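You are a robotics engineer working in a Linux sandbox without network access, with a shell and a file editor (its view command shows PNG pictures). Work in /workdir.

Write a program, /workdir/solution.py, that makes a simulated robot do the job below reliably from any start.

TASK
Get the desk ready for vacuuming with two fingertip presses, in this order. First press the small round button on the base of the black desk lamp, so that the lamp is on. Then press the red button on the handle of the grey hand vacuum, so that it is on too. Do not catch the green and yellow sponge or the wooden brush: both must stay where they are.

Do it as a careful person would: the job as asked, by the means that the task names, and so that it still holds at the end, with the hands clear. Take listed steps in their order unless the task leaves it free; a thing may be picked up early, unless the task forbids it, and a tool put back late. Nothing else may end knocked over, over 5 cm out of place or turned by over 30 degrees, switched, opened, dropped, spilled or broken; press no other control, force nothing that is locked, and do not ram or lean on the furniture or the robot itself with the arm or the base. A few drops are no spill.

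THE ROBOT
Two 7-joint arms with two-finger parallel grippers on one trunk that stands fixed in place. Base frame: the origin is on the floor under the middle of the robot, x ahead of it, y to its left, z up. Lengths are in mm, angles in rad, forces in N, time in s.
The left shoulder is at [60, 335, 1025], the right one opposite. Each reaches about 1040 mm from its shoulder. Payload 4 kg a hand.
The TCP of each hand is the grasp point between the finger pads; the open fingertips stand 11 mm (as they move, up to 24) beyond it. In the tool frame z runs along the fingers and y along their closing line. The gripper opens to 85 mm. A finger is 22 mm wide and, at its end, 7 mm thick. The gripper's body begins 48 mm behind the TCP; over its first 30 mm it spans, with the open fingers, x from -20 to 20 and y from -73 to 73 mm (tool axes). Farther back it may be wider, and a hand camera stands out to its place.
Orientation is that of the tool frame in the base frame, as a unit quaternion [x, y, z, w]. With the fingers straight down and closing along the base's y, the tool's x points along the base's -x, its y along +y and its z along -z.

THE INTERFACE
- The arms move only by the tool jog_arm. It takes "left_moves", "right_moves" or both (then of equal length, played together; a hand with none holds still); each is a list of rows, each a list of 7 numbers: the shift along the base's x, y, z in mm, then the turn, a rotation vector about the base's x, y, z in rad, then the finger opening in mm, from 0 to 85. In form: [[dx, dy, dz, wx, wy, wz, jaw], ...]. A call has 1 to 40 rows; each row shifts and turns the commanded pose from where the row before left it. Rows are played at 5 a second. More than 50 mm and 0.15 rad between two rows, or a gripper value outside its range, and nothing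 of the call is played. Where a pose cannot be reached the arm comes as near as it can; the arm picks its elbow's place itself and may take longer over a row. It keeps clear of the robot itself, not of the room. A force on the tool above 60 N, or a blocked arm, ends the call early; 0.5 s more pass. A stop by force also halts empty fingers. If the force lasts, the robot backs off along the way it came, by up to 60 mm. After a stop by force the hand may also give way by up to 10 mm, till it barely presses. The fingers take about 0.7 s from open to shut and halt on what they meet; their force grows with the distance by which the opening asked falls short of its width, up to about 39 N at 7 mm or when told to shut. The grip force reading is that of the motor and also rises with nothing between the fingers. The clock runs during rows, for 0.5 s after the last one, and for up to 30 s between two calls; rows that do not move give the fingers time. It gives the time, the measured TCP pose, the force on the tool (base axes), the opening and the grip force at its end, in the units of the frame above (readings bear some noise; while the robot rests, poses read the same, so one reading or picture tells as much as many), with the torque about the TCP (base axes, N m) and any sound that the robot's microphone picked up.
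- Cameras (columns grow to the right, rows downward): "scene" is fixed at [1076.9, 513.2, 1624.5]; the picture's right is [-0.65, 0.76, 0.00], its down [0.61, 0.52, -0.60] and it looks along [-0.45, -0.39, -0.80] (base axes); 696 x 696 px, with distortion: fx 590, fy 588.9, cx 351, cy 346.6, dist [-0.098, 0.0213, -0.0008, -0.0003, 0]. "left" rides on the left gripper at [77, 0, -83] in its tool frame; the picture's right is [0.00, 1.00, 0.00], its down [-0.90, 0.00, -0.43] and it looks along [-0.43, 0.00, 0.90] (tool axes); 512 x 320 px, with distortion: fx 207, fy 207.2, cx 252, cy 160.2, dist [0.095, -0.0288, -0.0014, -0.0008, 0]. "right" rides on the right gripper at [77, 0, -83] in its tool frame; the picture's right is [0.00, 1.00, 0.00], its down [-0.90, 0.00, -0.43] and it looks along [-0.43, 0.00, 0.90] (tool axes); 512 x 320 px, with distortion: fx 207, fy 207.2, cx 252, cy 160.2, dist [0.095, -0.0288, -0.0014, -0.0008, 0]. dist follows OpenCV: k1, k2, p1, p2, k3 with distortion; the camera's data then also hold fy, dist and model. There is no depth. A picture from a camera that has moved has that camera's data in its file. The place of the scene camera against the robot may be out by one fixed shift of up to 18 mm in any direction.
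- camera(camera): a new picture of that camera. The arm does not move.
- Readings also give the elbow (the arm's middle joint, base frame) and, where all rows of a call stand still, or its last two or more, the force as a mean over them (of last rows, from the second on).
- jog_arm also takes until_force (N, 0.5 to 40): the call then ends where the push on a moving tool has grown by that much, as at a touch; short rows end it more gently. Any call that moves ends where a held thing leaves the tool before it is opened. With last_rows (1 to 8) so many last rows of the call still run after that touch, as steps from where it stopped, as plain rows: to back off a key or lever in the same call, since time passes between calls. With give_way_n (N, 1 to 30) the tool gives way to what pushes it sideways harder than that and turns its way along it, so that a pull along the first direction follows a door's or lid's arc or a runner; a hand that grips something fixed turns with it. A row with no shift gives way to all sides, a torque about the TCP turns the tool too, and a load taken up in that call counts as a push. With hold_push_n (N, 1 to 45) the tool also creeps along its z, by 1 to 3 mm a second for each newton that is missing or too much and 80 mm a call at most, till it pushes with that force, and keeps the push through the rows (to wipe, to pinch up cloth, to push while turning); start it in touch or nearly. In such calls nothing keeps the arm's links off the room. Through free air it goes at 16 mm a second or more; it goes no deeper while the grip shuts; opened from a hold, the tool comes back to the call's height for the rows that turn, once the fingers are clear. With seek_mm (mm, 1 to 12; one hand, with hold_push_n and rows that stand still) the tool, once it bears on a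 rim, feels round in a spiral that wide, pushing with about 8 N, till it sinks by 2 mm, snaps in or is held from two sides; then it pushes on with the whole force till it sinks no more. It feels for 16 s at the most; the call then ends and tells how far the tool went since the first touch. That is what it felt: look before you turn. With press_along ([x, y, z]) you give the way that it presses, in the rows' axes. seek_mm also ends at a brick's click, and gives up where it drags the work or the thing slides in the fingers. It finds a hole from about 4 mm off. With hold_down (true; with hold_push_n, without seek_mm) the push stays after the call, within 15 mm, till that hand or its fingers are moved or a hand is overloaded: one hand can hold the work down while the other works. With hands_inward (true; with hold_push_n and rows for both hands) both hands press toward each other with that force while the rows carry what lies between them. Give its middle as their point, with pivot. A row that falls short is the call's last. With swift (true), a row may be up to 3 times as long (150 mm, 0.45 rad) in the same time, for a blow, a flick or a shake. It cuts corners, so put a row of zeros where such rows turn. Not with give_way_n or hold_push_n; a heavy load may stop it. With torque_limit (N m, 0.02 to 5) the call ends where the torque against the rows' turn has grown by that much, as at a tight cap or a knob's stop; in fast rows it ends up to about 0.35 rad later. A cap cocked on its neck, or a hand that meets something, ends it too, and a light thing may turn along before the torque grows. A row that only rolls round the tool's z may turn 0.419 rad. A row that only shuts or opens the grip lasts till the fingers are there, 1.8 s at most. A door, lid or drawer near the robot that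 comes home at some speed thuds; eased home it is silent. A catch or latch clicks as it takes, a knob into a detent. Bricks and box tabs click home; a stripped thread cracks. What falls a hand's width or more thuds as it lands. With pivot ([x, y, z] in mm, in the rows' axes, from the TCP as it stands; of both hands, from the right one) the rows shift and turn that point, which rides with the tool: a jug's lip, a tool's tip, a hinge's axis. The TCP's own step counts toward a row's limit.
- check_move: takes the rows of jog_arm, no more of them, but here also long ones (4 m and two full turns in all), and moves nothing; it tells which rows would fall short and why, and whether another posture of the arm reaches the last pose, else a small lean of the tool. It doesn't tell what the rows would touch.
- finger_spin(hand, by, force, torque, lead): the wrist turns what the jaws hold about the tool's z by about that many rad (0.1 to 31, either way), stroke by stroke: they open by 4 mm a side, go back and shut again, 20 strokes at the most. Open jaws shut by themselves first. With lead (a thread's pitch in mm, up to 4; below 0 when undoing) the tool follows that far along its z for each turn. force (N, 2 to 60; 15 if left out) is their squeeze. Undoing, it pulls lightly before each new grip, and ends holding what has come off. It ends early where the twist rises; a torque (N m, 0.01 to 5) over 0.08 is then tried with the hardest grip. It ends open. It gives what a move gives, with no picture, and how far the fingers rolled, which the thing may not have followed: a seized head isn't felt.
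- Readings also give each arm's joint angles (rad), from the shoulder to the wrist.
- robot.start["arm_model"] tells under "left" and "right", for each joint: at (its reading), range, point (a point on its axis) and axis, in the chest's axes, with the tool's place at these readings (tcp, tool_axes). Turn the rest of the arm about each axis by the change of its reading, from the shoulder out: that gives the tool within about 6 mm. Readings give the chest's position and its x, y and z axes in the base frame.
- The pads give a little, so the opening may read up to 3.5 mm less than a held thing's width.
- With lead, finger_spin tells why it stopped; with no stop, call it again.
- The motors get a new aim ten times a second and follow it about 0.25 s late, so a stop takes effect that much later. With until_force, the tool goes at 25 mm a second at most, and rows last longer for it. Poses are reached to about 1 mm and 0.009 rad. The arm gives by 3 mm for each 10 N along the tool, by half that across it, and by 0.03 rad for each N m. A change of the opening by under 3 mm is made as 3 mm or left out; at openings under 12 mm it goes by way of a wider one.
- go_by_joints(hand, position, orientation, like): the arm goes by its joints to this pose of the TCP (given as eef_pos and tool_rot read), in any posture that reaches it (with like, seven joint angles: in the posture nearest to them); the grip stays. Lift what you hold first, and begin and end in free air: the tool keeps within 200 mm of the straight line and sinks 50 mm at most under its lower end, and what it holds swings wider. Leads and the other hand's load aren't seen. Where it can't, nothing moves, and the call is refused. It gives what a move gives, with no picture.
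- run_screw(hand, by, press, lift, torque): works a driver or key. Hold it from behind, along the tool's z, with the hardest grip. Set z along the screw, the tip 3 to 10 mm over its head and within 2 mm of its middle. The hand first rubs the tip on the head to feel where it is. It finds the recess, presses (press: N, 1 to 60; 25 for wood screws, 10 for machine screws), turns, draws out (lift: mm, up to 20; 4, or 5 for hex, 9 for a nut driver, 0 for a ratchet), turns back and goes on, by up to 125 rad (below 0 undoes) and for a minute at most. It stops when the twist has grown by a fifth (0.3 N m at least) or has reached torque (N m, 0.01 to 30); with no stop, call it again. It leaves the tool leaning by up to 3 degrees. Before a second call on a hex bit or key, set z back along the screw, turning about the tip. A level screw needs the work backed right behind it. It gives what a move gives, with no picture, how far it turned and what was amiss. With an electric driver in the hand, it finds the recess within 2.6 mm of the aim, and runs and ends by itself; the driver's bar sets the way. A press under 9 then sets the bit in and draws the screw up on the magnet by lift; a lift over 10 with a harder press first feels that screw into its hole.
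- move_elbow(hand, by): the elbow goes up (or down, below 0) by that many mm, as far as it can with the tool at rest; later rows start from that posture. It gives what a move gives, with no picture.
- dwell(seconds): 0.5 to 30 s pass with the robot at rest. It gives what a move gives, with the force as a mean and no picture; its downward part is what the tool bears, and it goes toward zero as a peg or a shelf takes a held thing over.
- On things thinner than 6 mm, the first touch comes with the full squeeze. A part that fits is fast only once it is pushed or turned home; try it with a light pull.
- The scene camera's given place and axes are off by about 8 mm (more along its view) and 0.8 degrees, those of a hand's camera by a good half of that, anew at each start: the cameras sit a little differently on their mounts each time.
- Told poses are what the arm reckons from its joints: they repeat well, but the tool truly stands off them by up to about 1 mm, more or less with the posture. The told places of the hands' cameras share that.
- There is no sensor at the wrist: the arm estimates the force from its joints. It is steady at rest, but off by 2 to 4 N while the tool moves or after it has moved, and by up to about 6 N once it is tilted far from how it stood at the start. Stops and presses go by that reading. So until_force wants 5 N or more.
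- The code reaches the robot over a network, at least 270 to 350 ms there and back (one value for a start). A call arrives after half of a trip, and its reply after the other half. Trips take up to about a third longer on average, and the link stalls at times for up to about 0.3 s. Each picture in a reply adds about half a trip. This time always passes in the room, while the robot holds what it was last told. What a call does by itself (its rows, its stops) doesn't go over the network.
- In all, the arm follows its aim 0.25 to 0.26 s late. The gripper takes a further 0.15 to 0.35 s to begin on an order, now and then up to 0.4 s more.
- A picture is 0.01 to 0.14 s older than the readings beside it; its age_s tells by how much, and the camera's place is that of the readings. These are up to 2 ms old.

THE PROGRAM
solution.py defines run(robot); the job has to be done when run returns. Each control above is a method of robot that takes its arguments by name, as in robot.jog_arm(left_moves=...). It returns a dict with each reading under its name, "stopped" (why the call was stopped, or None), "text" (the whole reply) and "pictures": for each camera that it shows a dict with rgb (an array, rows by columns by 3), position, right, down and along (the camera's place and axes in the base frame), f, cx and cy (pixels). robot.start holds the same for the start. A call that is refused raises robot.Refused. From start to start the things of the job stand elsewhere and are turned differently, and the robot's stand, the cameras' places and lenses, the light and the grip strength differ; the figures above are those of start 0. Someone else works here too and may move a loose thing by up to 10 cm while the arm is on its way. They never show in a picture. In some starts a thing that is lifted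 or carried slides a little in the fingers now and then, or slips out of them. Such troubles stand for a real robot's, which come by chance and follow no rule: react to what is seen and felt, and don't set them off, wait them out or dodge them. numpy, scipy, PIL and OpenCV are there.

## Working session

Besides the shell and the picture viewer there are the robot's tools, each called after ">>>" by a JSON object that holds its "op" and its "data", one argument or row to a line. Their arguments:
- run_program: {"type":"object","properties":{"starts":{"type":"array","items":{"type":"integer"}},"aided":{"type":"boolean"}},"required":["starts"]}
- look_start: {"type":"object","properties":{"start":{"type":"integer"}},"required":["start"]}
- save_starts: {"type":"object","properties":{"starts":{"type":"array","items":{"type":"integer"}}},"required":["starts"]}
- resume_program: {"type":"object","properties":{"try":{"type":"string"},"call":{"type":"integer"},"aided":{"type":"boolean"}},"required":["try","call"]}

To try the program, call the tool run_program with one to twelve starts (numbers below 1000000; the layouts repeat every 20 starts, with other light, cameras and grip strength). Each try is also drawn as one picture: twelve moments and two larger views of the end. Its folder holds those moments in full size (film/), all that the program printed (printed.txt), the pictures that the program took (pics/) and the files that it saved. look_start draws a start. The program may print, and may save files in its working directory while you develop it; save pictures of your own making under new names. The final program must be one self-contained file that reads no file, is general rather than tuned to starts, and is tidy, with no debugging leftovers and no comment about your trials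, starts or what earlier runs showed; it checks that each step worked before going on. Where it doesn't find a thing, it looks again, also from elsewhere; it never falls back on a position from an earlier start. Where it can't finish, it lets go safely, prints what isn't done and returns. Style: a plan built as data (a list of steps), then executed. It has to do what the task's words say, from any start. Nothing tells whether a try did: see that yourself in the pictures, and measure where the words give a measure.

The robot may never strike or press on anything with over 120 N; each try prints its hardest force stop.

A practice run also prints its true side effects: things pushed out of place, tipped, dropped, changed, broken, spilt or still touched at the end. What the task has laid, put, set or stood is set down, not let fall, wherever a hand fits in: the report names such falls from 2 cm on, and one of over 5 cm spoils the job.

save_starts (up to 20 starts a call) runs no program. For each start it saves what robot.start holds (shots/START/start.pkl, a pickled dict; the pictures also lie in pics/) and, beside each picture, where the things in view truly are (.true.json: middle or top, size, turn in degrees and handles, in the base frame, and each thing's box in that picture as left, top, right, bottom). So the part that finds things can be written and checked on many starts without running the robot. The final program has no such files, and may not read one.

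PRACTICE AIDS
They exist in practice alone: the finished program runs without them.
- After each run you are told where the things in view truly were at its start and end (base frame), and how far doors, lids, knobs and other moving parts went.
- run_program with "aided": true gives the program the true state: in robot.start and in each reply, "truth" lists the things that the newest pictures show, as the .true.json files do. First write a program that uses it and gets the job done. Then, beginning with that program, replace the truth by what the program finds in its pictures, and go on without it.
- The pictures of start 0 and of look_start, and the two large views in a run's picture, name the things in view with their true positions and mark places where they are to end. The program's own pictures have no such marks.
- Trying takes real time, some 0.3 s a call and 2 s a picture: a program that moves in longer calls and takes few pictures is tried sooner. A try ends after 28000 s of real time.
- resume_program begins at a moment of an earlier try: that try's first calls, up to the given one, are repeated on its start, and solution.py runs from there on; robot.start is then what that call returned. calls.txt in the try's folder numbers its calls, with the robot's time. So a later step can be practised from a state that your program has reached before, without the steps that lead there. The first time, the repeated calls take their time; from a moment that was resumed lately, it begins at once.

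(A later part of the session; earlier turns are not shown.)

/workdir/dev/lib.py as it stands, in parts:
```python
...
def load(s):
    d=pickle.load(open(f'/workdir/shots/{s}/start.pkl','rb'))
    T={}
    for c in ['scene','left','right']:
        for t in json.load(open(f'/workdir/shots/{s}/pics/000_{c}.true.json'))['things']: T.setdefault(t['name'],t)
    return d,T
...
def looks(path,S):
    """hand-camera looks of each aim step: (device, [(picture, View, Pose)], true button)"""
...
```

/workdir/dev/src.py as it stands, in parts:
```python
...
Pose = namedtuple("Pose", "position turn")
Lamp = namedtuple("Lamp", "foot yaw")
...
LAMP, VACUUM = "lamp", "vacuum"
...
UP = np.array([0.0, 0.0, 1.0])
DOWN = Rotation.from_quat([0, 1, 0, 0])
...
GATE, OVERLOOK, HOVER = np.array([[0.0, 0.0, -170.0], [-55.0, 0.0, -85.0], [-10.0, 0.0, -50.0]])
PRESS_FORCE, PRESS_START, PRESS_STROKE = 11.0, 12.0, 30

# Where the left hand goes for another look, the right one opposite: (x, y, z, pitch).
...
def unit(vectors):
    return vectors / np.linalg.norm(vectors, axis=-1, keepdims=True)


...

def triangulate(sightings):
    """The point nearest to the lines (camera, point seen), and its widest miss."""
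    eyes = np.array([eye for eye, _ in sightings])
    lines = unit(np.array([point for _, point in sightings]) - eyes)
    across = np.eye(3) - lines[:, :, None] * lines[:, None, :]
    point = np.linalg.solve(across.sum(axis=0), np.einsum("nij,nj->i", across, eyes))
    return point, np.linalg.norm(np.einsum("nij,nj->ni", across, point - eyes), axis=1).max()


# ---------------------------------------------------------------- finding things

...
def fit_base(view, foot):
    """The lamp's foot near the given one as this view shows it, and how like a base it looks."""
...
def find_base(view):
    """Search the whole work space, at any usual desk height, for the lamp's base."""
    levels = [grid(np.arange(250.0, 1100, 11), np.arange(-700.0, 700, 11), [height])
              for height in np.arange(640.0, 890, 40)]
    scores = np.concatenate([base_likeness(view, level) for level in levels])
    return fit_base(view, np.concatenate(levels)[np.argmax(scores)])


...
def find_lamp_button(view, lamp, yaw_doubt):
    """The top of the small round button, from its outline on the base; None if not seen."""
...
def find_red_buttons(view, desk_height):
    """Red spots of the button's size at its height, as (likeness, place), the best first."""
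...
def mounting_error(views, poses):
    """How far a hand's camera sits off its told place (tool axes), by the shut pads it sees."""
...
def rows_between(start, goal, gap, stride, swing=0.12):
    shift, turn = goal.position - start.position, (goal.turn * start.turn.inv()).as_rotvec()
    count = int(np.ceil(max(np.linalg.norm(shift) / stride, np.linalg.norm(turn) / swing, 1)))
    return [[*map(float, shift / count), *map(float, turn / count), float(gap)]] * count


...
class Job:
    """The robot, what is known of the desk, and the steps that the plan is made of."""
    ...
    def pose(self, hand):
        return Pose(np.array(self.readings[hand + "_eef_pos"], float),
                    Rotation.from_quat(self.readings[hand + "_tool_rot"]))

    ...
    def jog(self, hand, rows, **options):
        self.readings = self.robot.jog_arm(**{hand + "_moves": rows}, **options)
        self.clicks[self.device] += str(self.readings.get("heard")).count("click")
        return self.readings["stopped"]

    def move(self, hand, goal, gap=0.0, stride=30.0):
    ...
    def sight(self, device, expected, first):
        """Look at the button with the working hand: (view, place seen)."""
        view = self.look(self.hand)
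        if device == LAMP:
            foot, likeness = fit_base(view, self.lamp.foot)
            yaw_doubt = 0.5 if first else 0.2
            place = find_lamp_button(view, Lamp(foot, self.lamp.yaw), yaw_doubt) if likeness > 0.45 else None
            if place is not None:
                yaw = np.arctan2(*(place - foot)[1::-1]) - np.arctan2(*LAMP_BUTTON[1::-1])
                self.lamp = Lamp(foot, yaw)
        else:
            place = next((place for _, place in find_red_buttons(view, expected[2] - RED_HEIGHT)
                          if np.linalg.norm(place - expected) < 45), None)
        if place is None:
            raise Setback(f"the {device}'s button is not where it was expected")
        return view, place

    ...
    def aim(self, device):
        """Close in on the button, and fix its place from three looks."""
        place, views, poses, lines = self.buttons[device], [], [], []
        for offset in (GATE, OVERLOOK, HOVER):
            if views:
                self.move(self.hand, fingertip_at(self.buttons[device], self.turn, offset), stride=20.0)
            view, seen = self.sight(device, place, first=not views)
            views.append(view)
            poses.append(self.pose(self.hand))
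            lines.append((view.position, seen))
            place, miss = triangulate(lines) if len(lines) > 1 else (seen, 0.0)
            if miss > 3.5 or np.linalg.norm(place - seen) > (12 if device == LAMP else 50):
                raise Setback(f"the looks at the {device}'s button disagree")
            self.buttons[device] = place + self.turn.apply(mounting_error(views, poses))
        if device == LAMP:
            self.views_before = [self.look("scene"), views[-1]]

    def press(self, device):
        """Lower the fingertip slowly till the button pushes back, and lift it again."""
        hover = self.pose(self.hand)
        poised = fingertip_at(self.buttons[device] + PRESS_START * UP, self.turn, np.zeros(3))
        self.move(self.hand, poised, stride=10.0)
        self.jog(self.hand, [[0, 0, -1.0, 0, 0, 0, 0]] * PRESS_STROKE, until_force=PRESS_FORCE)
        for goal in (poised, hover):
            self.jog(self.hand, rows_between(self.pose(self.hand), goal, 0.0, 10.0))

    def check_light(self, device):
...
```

View /tmp/v.png

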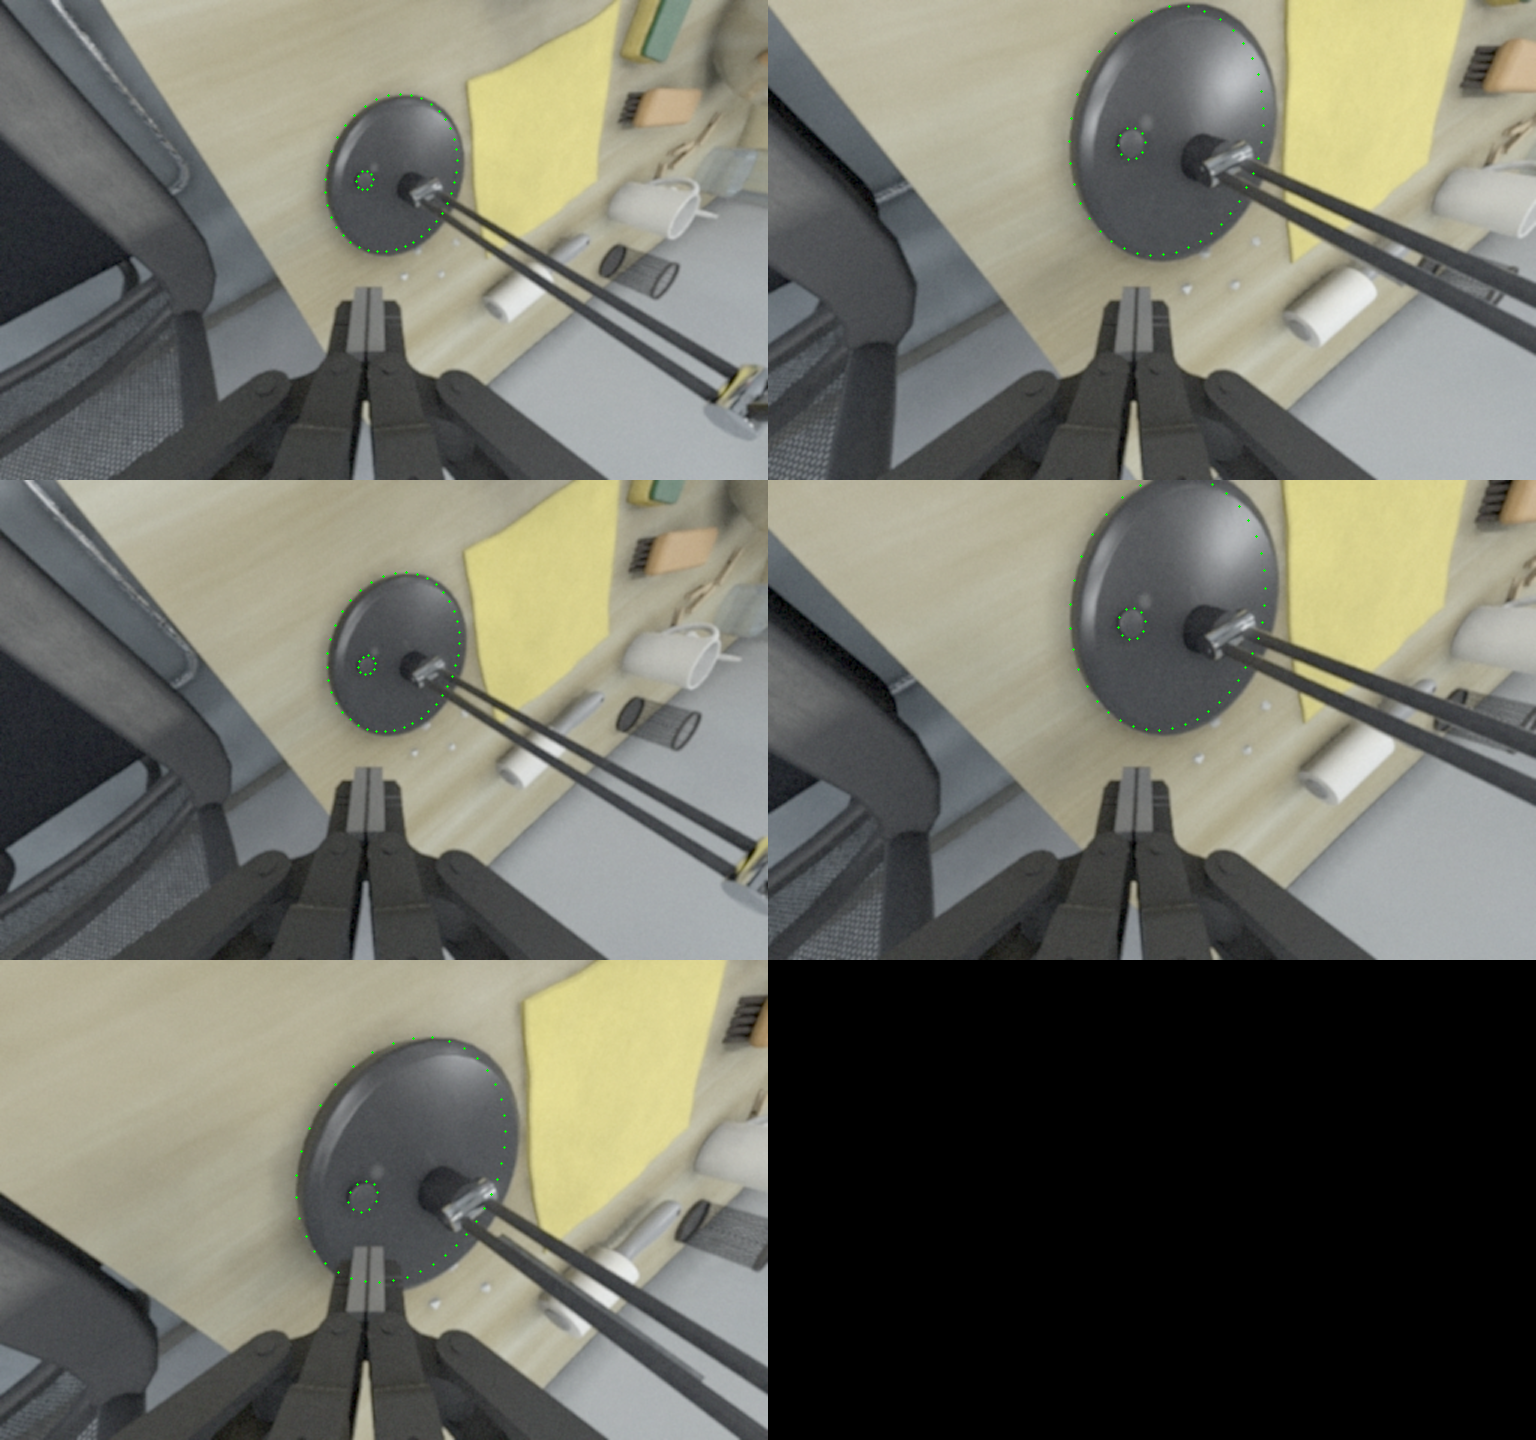

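```bash
cd /workdir; python3 - <<'EOF'
s=open('dev/src.py').read()
def rep(a,b):
    global s
    assert s.count(a)==1,(s.count(a),a)
    s=s.replace(a,b)
a=s.index('def triangulate('); b=s.index('# ---------------------------------------------------------------- finding things')
s=s[:a]+'''def triangulate(sightings, trust):
    """The point that best fits the sightings (camera, point seen), and its widest miss.
    A miss along a line of sight counts only by the trust in the seen distance."""
    eyes, points = map(np.array, zip(*sightings))
    lines = unit(points - eyes)
    weights = np.eye(3) - (1 - trust) * lines[:, :, None] * lines[:, None, :]
    point = np.linalg.solve(weights.sum(axis=0), np.einsum("nij,nj->i", weights, points))
    return point, np.sqrt(np.einsum("ni,nij,nj->n", points - point, weights, points - point).max())


'''+s[b:]
rep('''            place, miss = triangulate(lines) if len(lines) > 1 else (seen, 0.0)
            if miss > 3.5 or np.linalg.norm(place - seen) > (12 if device == LAMP else 50):
''','''            place, miss = triangulate(lines, DISTANCE_TRUST[device])
            if miss > 3.5 or np.linalg.norm(place - seen) > 35:
''')
rep('''            yaw_doubt = 0.5 if first else 0.2
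            place = find_lamp_button(view, Lamp(foot, self.lamp.yaw), yaw_doubt) if likeness > 0.45 else None
''','''            needed, yaw_doubt = (0.6, 0.5) if first else (0.35, 0.2)
            place = find_lamp_button(view, Lamp(foot, self.lamp.yaw), yaw_doubt) if likeness > needed else None
''')
rep('''        self.move(self.hand, poised, stride=10.0)
        self.jog(self.hand, [[0, 0, -1.0, 0, 0, 0, 0]] * PRESS_STROKE, until_force=PRESS_FORCE)
        for goal in (poised, hover):
            self.jog(self.hand, rows_between(self.pose(self.hand), goal, 0.0, 10.0))
''','''        for rows in (rows_between(hover, poised, 0.0, 5.0), [[0, 0, -1.0, 0, 0, 0, 0]] * PRESS_STROKE):
            if self.jog(self.hand, rows, until_force=PRESS_FORCE):
                break
        lifted = Pose(self.pose(self.hand).position + PRESS_START * UP, self.turn)
        self.jog(self.hand, rows_between(self.pose(self.hand), lifted, 0.0, 6.0)
                 + rows_between(lifted, hover, 0.0, 10.0))
''')
rep('''PRESS_FORCE, PRESS_START, PRESS_STROKE = 11.0, 12.0, 30
''','''
# One look gives the distance of the lamp's button, by the size of the base, but hardly that of the red one.
DISTANCE_TRUST = {LAMP: 0.1, VACUUM: 0.001}

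# A press starts this far over the button, and sinks by at most the stroke till it meets the force.
PRESS_START, PRESS_STROKE, PRESS_FORCE = 12.0, 30, 11.0
''')
open('dev/src.py','w').write(s)
EOF
cd dev; cat > a6.py <<'EOF'
from lib import *
import src as S
np.set_printoptions(suppress=True,linewidth=250)
res={'lamp':[],'vacuum':[]}
for path in sorted(sum((glob.glob('../runs/'+g) for g in sys.argv[1:]),[])):
    for dev,L,b in looks(path,S):
        if len(L)<3: continue
        lines=[];o=[]; place=b+[0,0,15]
        for k,(p,V,P) in enumerate(L):
            if dev=='lamp':
                f,l=S.fit_base(V,b+[30,46,-25]); seen=S.find_lamp_button(V,S.Lamp(f,0.),.5 if k==0 else .2)
            else: seen=S.find_red_buttons(V,place[2]-S.RED_HEIGHT)[0][1]
            lines.append((V.position,seen)); place,m=S.triangulate(lines,S.DISTANCE_TRUST[dev]); o+=[m,np.linalg.norm(place-seen)]
        e=S.mounting_error([l[1] for l in L],[l[2] for l in L])
        res[dev].append(np.r_[place+P.turn.apply(e)-b,o[2:]])
for k,r in res.items(): r=np.array(r); print(k,len(r),'mean',r.mean(0).round(1),'sd',r.std(0).round(1),'max',np.abs(r).max(0).round(1))
EOF
python3 a6.py '008_*' '009_*'
cat > faults.py <<'EOF'

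# fault injection, chosen by a hash of the start
_run2 = run
def run(robot):
    x = robot.start['right_eef_pos'][0]
    mode = MODES[int(round(x * 10)) % len(MODES)] if isinstance(MODES, list) else MODES[round(x, 1)]
    print('MODE', mode)
    count = Counter()
    g = globals()
    fl, fv, press = find_lamp, find_vacuum, Job.press
    if 'blind' in mode:
        def blind(views):
            count['l'] += 1
            r = fl(views); print('   would find', r, [round(float(find_base(v)[1]), 2) for v in views] if count['l'] < 6 else '', fv(views, 750.0))
            return None if count['l'] <= 3 else r
        g['find_lamp'] = blind
    if 'novac' in mode:
        def novac(views, h):
            count['v'] += 1
            r = fv(views, h); print('   would find', r, [len(find_red_buttons(v, h)) for v in views])
            return None if count['v'] <= 5 else r
        g['find_vacuum'] = novac
    if 'shift' in mode:
        def shl(views):
            count['l'] += 1; r = fl(views)
            return Lamp(r.foot + [-30, -75, 0], r.yaw) if count['l'] <= 2 else r
        def shv(views, h):
            r = fv(views, h)
            count['v'] += count['lit']
            return r + [40, 70, 0] if 0 < count['v'] <= 2 else r
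        cl = Job.check_light
        def lit(job, d): cl(job, d); count['lit'] = 1
        g['find_lamp'], g['find_vacuum'], Job.check_light = shl, shv, lit
    if 'miss' in mode:
        def miss(job, d):
            count[d] += 1
            if count[d] == 1: job.buttons[d] = job.buttons[d] + ([0, -17, 0] if d == LAMP else [0, -20, 0])
            press(job, d)
        Job.press = miss
    if 'low' in mode:
        def low(job, d):
            job.buttons[d] = job.buttons[d] + [0, 0, -14]
            press(job, d)
        Job.press = low
    if 'lean' in mode:
        st = Job.stances
        Job.stances = lambda job, d: [o for o in st(job, d) if d != LAMP or abs((o[1] * DOWN.inv()).as_euler('xyz', degrees=True)[0]) > 33]
    _run2(robot)
EOF
python3 - <<'EOF'
from lib import *
M={}
for s,m in ((40,'blind'),(24,'blind'),(42,'novac'),(44,'shift'),(48,'miss'),(50,'low lean')): M[round(load(s)[0]['right_eef_pos'][0],1)]=m
open('../solution.py','w').write(open('src.py').read()+open('tail.py').read()+f'\nMODES = {M}\n'+open('faults.py').read()); print(M)
EOF
```

```text
lamp 22 mean [-0.5 -0.6  0.1  0.4  0.6  0.6  0.6] sd [0.6 0.8 1.4 0.2 0.4 0.2 0.3] max [1.6 1.8 2.9 0.9 1.4 1.2 1.2]
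vacuum 22 mean [-0.8 -0.4 -2.1  0.7 17.6  0.9  2.8] sd [0.5 1.  1.2 0.2 3.6 0.2 2.1] max [ 1.7  2.5  4.6  1.  25.3  1.1  7.9]
{417.8: 'blind', 307.7: 'blind', 412.4: 'novac', 400.2: 'shift', 427.4: 'miss', 409.9: 'low lean'}
```

>>> {"op": "run_program", "data": {
  "starts": [40,24,42,44,48,50],
  "aided": true
}}

```text
start 40: the program ran to its end; ended at 129 s after 76 calls; force stops 0; side effects: none; picture: runs/010_start40/film.png
truly, at the start (base frame, mm): desk lamp switch middle [722.0, -109.0, 772.0], slid to -0.0 (shut 0.0, open 2.0); hand vacuum power button middle [570.0, 171.0, 902.0], slid to -0.0 (shut 0.0, open 2.0); sponge middle [729.0, 405.0, 766.0]; upholstery brush middle [895.0, 397.0, 770.0], turned 99.0 degrees; hand vacuum middle [570.0, 251.0, 826.0], turned -90.0 degrees; desk lamp middle [650.0, -63.0, 978.0], turned -90.0 degrees
truly, at the end (base frame, mm): desk lamp switch middle [722.0, -109.0, 772.0], slid to -0.0 (shut 0.0, open 2.0); hand vacuum power button middle [570.0, 171.0, 902.0], slid to -0.0 (shut 0.0, open 2.0); sponge middle [729.0, 405.0, 766.0]; upholstery brush middle [895.0, 397.0, 770.0], turned 99.0 degrees; hand vacuum middle [570.0, 251.0, 826.0], turned -90.0 degrees
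truly, parts that move: desk lamp switch slides from 0 (shut) to 2 (open) mm: -0 at the start, -0 to 2 on the way, -0 at the end; hand vacuum power button slides from 0 (shut) to 2 (open) mm: -0 at the start, -0 to 1.7 on the way, -0 at the end; top drawer unit drawer slides from 0 (shut) to 455 (open) mm: 0 at the start, 0 to 0 on the way, 0 at the end
MODE blind
   would find Lamp(foot=array([748.16225515, -60.36167633, 744.5825842 ]), yaw=np.float64(0.0)) [0.94, 0.73, 0.8] [562.71568011 168.68999817 904.        ]
Could not find the lamp: no camera shows the lamp
   would find Lamp(foot=array([753.63123318, -61.3300732 , 743.10374995]), yaw=np.float64(0.0)) [0.94, 0.9, 0.97] [563.76152717 170.22357014 904.        ]
Could not find the lamp: no camera shows the lamp
   would find Lamp(foot=array([749.77663872, -60.54330896, 745.61994523]), yaw=np.float64(-0.017453292519943295)) [0.95, 0.77, 0.93] [558.48605635 176.20576165 904.        ]
Could not find the lamp: no camera shows the lamp
   would find Lamp(foot=array([752.89517177, -61.24230384, 744.90294747]), yaw=np.float64(0.0)) [0.95, 0.79, 0.94] [561.31271072 169.65372244 904.        ]
   find:lamp [ 722.9 -107.2  769.9] yaw 0.0
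   stand_off:lamp [ 480.2 -352.1 1045.3] 3.002
   would find Lamp(foot=array([752.77669935, -61.29236181, 744.51945366]), yaw=np.float64(0.0)) [0.96, 0.79, 0.97] [557.09851562 172.38023488 904.        ]
   approach:lamp [ 722.9 -107.2  769.9] yaw 0.0
   approach:lamp right [ 30.   0. -24.] 2.463 [354.1, -472.0, 1291.0]
   aim:lamp [ 721.3 -110.8  776.5] yaw 0.5
   press:lamp heard click stopped in row 28 (right hand): 
   would find Lamp(foot=array([752.9300561 , -60.45019631, 743.05162098]), yaw=np.float64(0.0))  [556.8290698  172.01937169 904.        ]
   find:vacuum [560.  174.2 898.7] yaw 0.5
   stand_off:vacuum [ 290.3  179.4 1100.3] 1.979
   would find Lamp(foot=array([752.41152715, -60.40536159, 743.48854441]), yaw=np.float64(-0.017453292519943295))  [556.82053372 172.53649848 904.        ]
   approach:vacuum [560.  174.7 898.7] yaw 0.5
   approach:vacuum left [0. 0. 0.] 2.923 [254.9, 252.0, 1389.0]
   aim:vacuum [569.5 171.5 902.7] yaw 0.5
   press:vacuum heard click stopped in row 20 (left hand): t
The lamp and the vacuum are on, and the hands are clear.

start 24: the program ran to its end; ended at 137 s after 79 calls; force stops 0; side effects: none; picture: runs/010_start24/film.png
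truly, at the start (base frame, mm): desk lamp switch middle [772.0, -159.0, 772.0], slid to -0.0 (shut 0.0, open 2.0); hand vacuum power button middle [620.0, 121.0, 902.0], slid to -0.0 (shut 0.0, open 2.0); sponge middle [758.0, 363.0, 766.0]; upholstery brush middle [923.0, 330.0, 770.0], turned -59.0 degrees; hand vacuum middle [620.0, 201.0, 826.0], turned -90.0 degrees
truly, at the end (base frame, mm): desk lamp switch middle [772.0, -159.0, 772.0], slid to -0.0 (shut 0.0, open 2.0); hand vacuum power button middle [620.0, 121.0, 902.0], slid to -0.0 (shut 0.0, open 2.0); sponge middle [758.0, 363.0, 766.0]; upholstery brush middle [923.0, 330.0, 770.0], turned -59.0 degrees
truly, parts that move: desk lamp switch slides from 0 (shut) to 2 (open) mm: -0 at the start, -0 to 2 on the way, -0 at the end; hand vacuum power button slides from 0 (shut) to 2 (open) mm: -0 at the start, -0 to 2 on the way, -0 at the end; top drawer unit drawer slides from 0 (shut) to 455 (open) mm: 0 at the start, 0 to 0 on the way, 0 at the end
MODE blind
   would find Lamp(foot=array([ 820.87413242, -112.44138379,  744.89484604]), yaw=np.float64(0.017453292519943295)) [0.92, 0.65, 0.67] [636.28205427 118.65142084 904.        ]
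Could not find the lamp: no camera shows the lamp
   would find Lamp(foot=array([ 822.67039765, -116.90496881,  747.88827614]), yaw=np.float64(0.03490658503988659)) [0.91, 0.78, 0.97] [634.01896312 117.51646341 904.        ]
Could not find the lamp: no camera shows the lamp
   would find Lamp(foot=array([ 824.42065638, -119.5994342 ,  745.79648246]), yaw=np.float64(0.05235987755982989)) [0.92, 0.72, 0.93] [633.293387   116.69171926 904.        ]
Could not find the lamp: no camera shows the lamp
   would find Lamp(foot=array([ 811.14967123, -108.06096532,  756.99462156]), yaw=np.float64(0.017453292519943295)) [0.91, 0.57, 0.92] [635.34586419 119.1664624  904.        ]
   find:lamp [ 782.  -154.6  782. ] yaw 1.0
   stand_off:lamp [ 479.4 -449.8 1056.5] 2.738
   would find Lamp(foot=array([ 810.46299228, -107.87247314,  755.64887309]), yaw=np.float64(0.0)) [0.92, 0.59, 0.97] [634.30322161 119.82449865 904.        ]
   approach:lamp [ 782.  -154.6  782. ] yaw 1.0
   approach:lamp right [ 30.   0. -18.] 2.578 [406.0, -487.0, 1204.9]
   aim:lamp [ 773.8 -162.5  774.7] yaw -0.5
   press:lamp heard click stopped in row 24 (right hand): 
   would find Lamp(foot=array([ 834.74724858, -115.66757948,  749.94028324]), yaw=np.float64(0.017453292519943295))  [634.44769008 119.88276353 904.        ]
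   find:vacuum [638.3 121.2 898.6] yaw -0.5
   stand_off:vacuum [ 480.4  150.  1134.5] 2.353
   would find Lamp(foot=array([ 824.04389656, -115.02599162,  746.4687445 ]), yaw=np.float64(0.017453292519943295))  [637.26443513 118.29749599 904.        ]
   approach:vacuum [638.5 120.  898.6] yaw -0.5
   approach:vacuum left [-5.  0.  0.] 2.862 [344.0, 245.0, 1323.1]
   aim:vacuum [618.7 120.9 899.5] yaw -0.5
   press:vacuum heard click stopped in row 18 (left hand): t
The lamp and the vacuum are on, and the hands are clear.

start 42: the program ran to its end; ended at 115 s after 76 calls; force stops 0; side effects: none; picture: runs/010_start42/film.png
truly, at the start (base frame, mm): desk lamp switch middle [672.0, -159.0, 772.0], slid to -0.0 (shut 0.0, open 2.0); hand vacuum power button middle [520.0, 121.0, 902.0], slid to -0.0 (shut 0.0, open 2.0); sponge middle [642.0, 345.0, 766.0]; upholstery brush middle [810.0, 334.0, 770.0], turned -13.0 degrees; desk lamp middle [600.0, -113.0, 978.0], turned -90.0 degrees; hand vacuum middle [520.0, 201.0, 826.0], turned -90.0 degrees
truly, at the end (base frame, mm): desk lamp switch middle [672.0, -159.0, 772.0], slid to -0.0 (shut 0.0, open 2.0); hand vacuum power button middle [520.0, 121.0, 902.0], slid to -0.0 (shut 0.0, open 2.0); sponge middle [642.0, 345.0, 766.0]; upholstery brush middle [810.0, 334.0, 770.0], turned -13.0 degrees; desk lamp middle [600.0, -113.0, 978.0], turned -90.0 degrees; hand vacuum middle [520.0, 201.0, 826.0], turned -90.0 degrees
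truly, parts that move: desk lamp switch slides from 0 (shut) to 2 (open) mm: -0 at the start, -0 to 2 on the way, -0 at the end; hand vacuum power button slides from 0 (shut) to 2 (open) mm: -0 at the start, -0 to 1.8 on the way, -0 at the end
MODE novac
   would find [517.26115484 122.55137501 894.49566589] [1, 1, 1]
   find:lamp [ 670.5 -155.5  765.5] yaw 1.0
   stand_off:lamp [ 290.5 -449.3 1220.1] 2.791
   would find [517.34357313 122.20189344 894.49566589] [1, 1, 1]
   approach:lamp [ 670.5 -155.5  765.5] yaw 1.0
   approach:lamp right [ 30.   0. -24.] 2.147 [327.0, -578.1, 1235.0]
   aim:lamp [ 671.9 -158.9  774.3] yaw 1.5
   press:lamp heard click stopped in row 24 (right hand): 
   would find [515.11472597 124.26254178 894.47549024] [1, 1, 0]
Could not find the vacuum: no camera shows the vacuum
   would find [518.04881324 123.50890716 894.47549024] [1, 1, 1]
Could not find the vacuum: no camera shows the vacuum
   would find [517.17859959 121.15921221 894.47549024] [1, 1, 0]
Could not find the vacuum: no camera shows the vacuum
   would find [521.00265691 125.11742218 894.47549024] [1, 1, 1]
   find:vacuum [521.  125.1 894.5] yaw 1.5
   stand_off:vacuum [ 380.2  150.  1130.8] 2.124
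   would find [520.58069166 125.16055571 894.47549024] [1, 1, 1]
   approach:vacuum [520.6 125.2 894.5] yaw 1.5
   approach:vacuum left [0. 0. 0.] 2.772 [233.0, 245.0, 1399.2]
   aim:vacuum [518.4 120.6 901.4] yaw 1.5
   press:vacuum heard click stopped in row 19 (left hand): t
The lamp and the vacuum are on, and the hands are clear.

start 44: the program ran to its end; ended at 121 s after 77 calls; force stops 0; side effects: none; picture: runs/010_start44/film.png
truly, at the start (base frame, mm): desk lamp switch middle [772.0, -159.0, 772.0], slid to -0.0 (shut 0.0, open 2.0); hand vacuum power button middle [620.0, 121.0, 902.0], slid to -0.0 (shut 0.0, open 2.0); sponge middle [758.0, 363.0, 766.0]; upholstery brush middle [923.0, 330.0, 770.0], turned -59.0 degrees; hand vacuum middle [620.0, 201.0, 826.0], turned -90.0 degrees
truly, at the end (base frame, mm): desk lamp switch middle [772.0, -159.0, 772.0], slid to -0.0 (shut 0.0, open 2.0); hand vacuum power button middle [620.0, 121.0, 902.0], slid to -0.0 (shut 0.0, open 2.0); sponge middle [758.0, 363.0, 766.0]; upholstery brush middle [923.0, 330.0, 770.0], turned -59.0 degrees
truly, parts that move: desk lamp switch slides from 0 (shut) to 2 (open) mm: -0 at the start, -0 to 2 on the way, -0 at the end; hand vacuum power button slides from 0 (shut) to 2 (open) mm: -0 at the start, -0 to 1.7 on the way, -0 at the end
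MODE shift
   find:lamp [ 721.  -224.2  761. ] yaw 0.0
   stand_off:lamp [ 480.6 -549.6 1126.4] 3.06
   approach:lamp [ 721.  -224.2  761. ] yaw 0.0
   approach:lamp right [ 30.   0. -24.] 2.382 [338.0, -583.9, 1212.0]
Could not aim at the lamp's button: the looks at the lamp's button disagree
   find:lamp [ 751.  -149.8  769.6] yaw 0.0
   stand_off:lamp [ 683.3 -308.5  931.6] 2.391
   approach:lamp [ 751.  -149.8  769.6] yaw 0.0
   approach:lamp right [ 30.   0. -24.] 2.3 [378.1, -533.1, 1213.0]
   aim:lamp [ 772.7 -159.7  774. ] yaw 2.1
   press:lamp heard click stopped in row 22 (right hand): 
   find:vacuum [639.5 199.  885.8] yaw 0.0
   stand_off:vacuum [ 479.9  149.9 1121.5] 2.585
   approach:vacuum [639.3 199.5 885.8] yaw 0.0
   approach:vacuum left [0. 0. 0.] 2.793 [353.9, 310.1, 1325.0]
Could not aim at the vacuum's button: the vacuum's button is not where it was expected
   find:vacuum [597.4 128.1 885.8] yaw 0.0
   stand_off:vacuum [ 638.8  199.1 1078.9] 2.794
   approach:vacuum [597.4 128.3 885.8] yaw 0.0
   approach:vacuum left [0. 0. 0.] 2.637 [326.9, 285.2, 1347.0]
   aim:vacuum [619.3 120.6 899.5] yaw 0.0
   press:vacuum heard click stopped in row 19 (left hand): t
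The lamp and the vacuum are on, and the hands are clear.

start 48: the program ran to its end; ended at 121 s after 69 calls; force stops 0; side effects: none; picture: runs/010_start48/film.png
truly, at the start (base frame, mm): desk lamp switch middle [722.0, -159.0, 772.0], slid to -0.0 (shut 0.0, open 2.0); hand vacuum power button middle [570.0, 121.0, 902.0], slid to -0.0 (shut 0.0, open 2.0); sponge middle [720.0, 342.0, 766.0]; upholstery brush middle [850.0, 369.0, 770.0], turned 95.0 degrees; hand vacuum middle [570.0, 201.0, 826.0], turned -90.0 degrees; desk lamp middle [650.0, -113.0, 978.0], turned -90.0 degrees
truly, at the end (base frame, mm): desk lamp switch middle [722.0, -159.0, 772.0], slid to -0.0 (shut 0.0, open 2.0); hand vacuum power button middle [570.0, 121.0, 902.0], slid to -0.0 (shut 0.0, open 2.0); sponge middle [720.0, 342.0, 766.0]; upholstery brush middle [850.0, 369.0, 770.0], turned 95.0 degrees
truly, parts that move: desk lamp switch slides from 0 (shut) to 2 (open) mm: -0 at the start, -0 to 1.7 on the way, -0 at the end; hand vacuum power button slides from 0 (shut) to 2 (open) mm: -0 at the start, -0 to 1.8 on the way, -0 at the end
MODE miss
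   find:lamp [ 731.3 -161.9  783.4] yaw 3.0
   stand_off:lamp [ 289.9 -551.  1149.1] 3.054
   approach:lamp [ 731.3 -161.9  783.4] yaw 3.0
   approach:lamp right [ 30.   0. -24.] 2.26 [361.1, -550.0, 1220.9]
   aim:lamp [ 721.4 -160.1  773.4] yaw 0.4
   press:lamp heard click stopped in row 24 (right hand): 
   find:vacuum [578.9 115.6 907.6] yaw 0.4
   stand_off:vacuum [ 480.7  149.9 1143.7] 2.628
   approach:vacuum [580.1 115.1 907.6] yaw 0.4
   approach:vacuum left [0. 0. 0.] 2.639 [310.8, 271.2, 1356.8]
   aim:vacuum [569.3 119.9 901.3] yaw 0.4
   press:vacuum heard None stopped in row 22 (left hand): t
Could not make sure that the vacuum is on: the vacuum's button has not clicked on
   find:vacuum [581.8 114.8 907.6] yaw 0.4
   stand_off:vacuum [ 579.5  115.7 1100.4] 2.637
   approach:vacuum [581.8 114.8 907.6] yaw 0.4
   approach:vacuum left [0. 0. 0.] 2.641 [314.9, 268.0, 1353.9]
   aim:vacuum [568.6 120.1 903.5] yaw 0.4
   press:vacuum heard click stopped in row 22 (left hand): t
The lamp and the vacuum are on, and the hands are clear.

start 50: the program ran to its end; ended at 79 s after 49 calls; force stops 0; side effects: none; picture: runs/010_start50/film.png
truly, at the start (base frame, mm): desk lamp switch middle [722.0, -209.0, 772.0], slid to -0.0 (shut 0.0, open 2.0); hand vacuum power button middle [570.0, 71.0, 902.0], slid to -0.0 (shut 0.0, open 2.0); sponge middle [701.0, 290.0, 766.0]; upholstery brush middle [858.0, 309.0, 770.0], turned -39.0 degrees; hand vacuum middle [570.0, 151.0, 826.0], turned -90.0 degrees; desk lamp middle [650.0, -163.0, 978.0], turned -90.0 degrees
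truly, at the end (base frame, mm): desk lamp switch middle [722.0, -209.0, 772.0], slid to -0.0 (shut 0.0, open 2.0); hand vacuum power button middle [570.0, 71.0, 902.0], slid to -0.0 (shut 0.0, open 2.0); sponge middle [701.0, 290.0, 766.0]; upholstery brush middle [858.0, 309.0, 770.0], turned -39.0 degrees
truly, parts that move: desk lamp switch slides from 0 (shut) to 2 (open) mm: -0 at the start, -0 to 2 on the way, -0 at the end; hand vacuum power button slides from 0 (shut) to 2 (open) mm: -0 at the start, -0 to 2 on the way, -0 at the end
MODE low lean
   find:lamp [ 726.2 -213.2  772. ] yaw -6.0
   stand_off:lamp [ 289.9 -449.9 1047.8] 2.721
   approach:lamp [ 726.2 -213.2  772. ] yaw -6.0
   approach:lamp right [ 35.   0. -36.] 2.142 [293.9, -599.9, 1248.1]
   aim:lamp [ 720.5 -208.3  779.2] yaw 1.7
   press:lamp heard click stopped in row 12 (right hand): 
   find:vacuum [569.9  67.4 905.8] yaw 1.7
   stand_off:vacuum [ 435.7  145.4 1101.7] 2.519
   approach:vacuum [569.8  67.4 905.8] yaw 1.7
   approach:vacuum left [0. 0. 0.] 2.505 [330.0, 254.0, 1338.9]
   aim:vacuum [568.2  69.4 901.7] yaw 1.7
   press:vacuum heard click 
   press:vacuum heard None stopped in row 10 (left hand): t
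The lamp and the vacuum are on, and the hands are clear.
```

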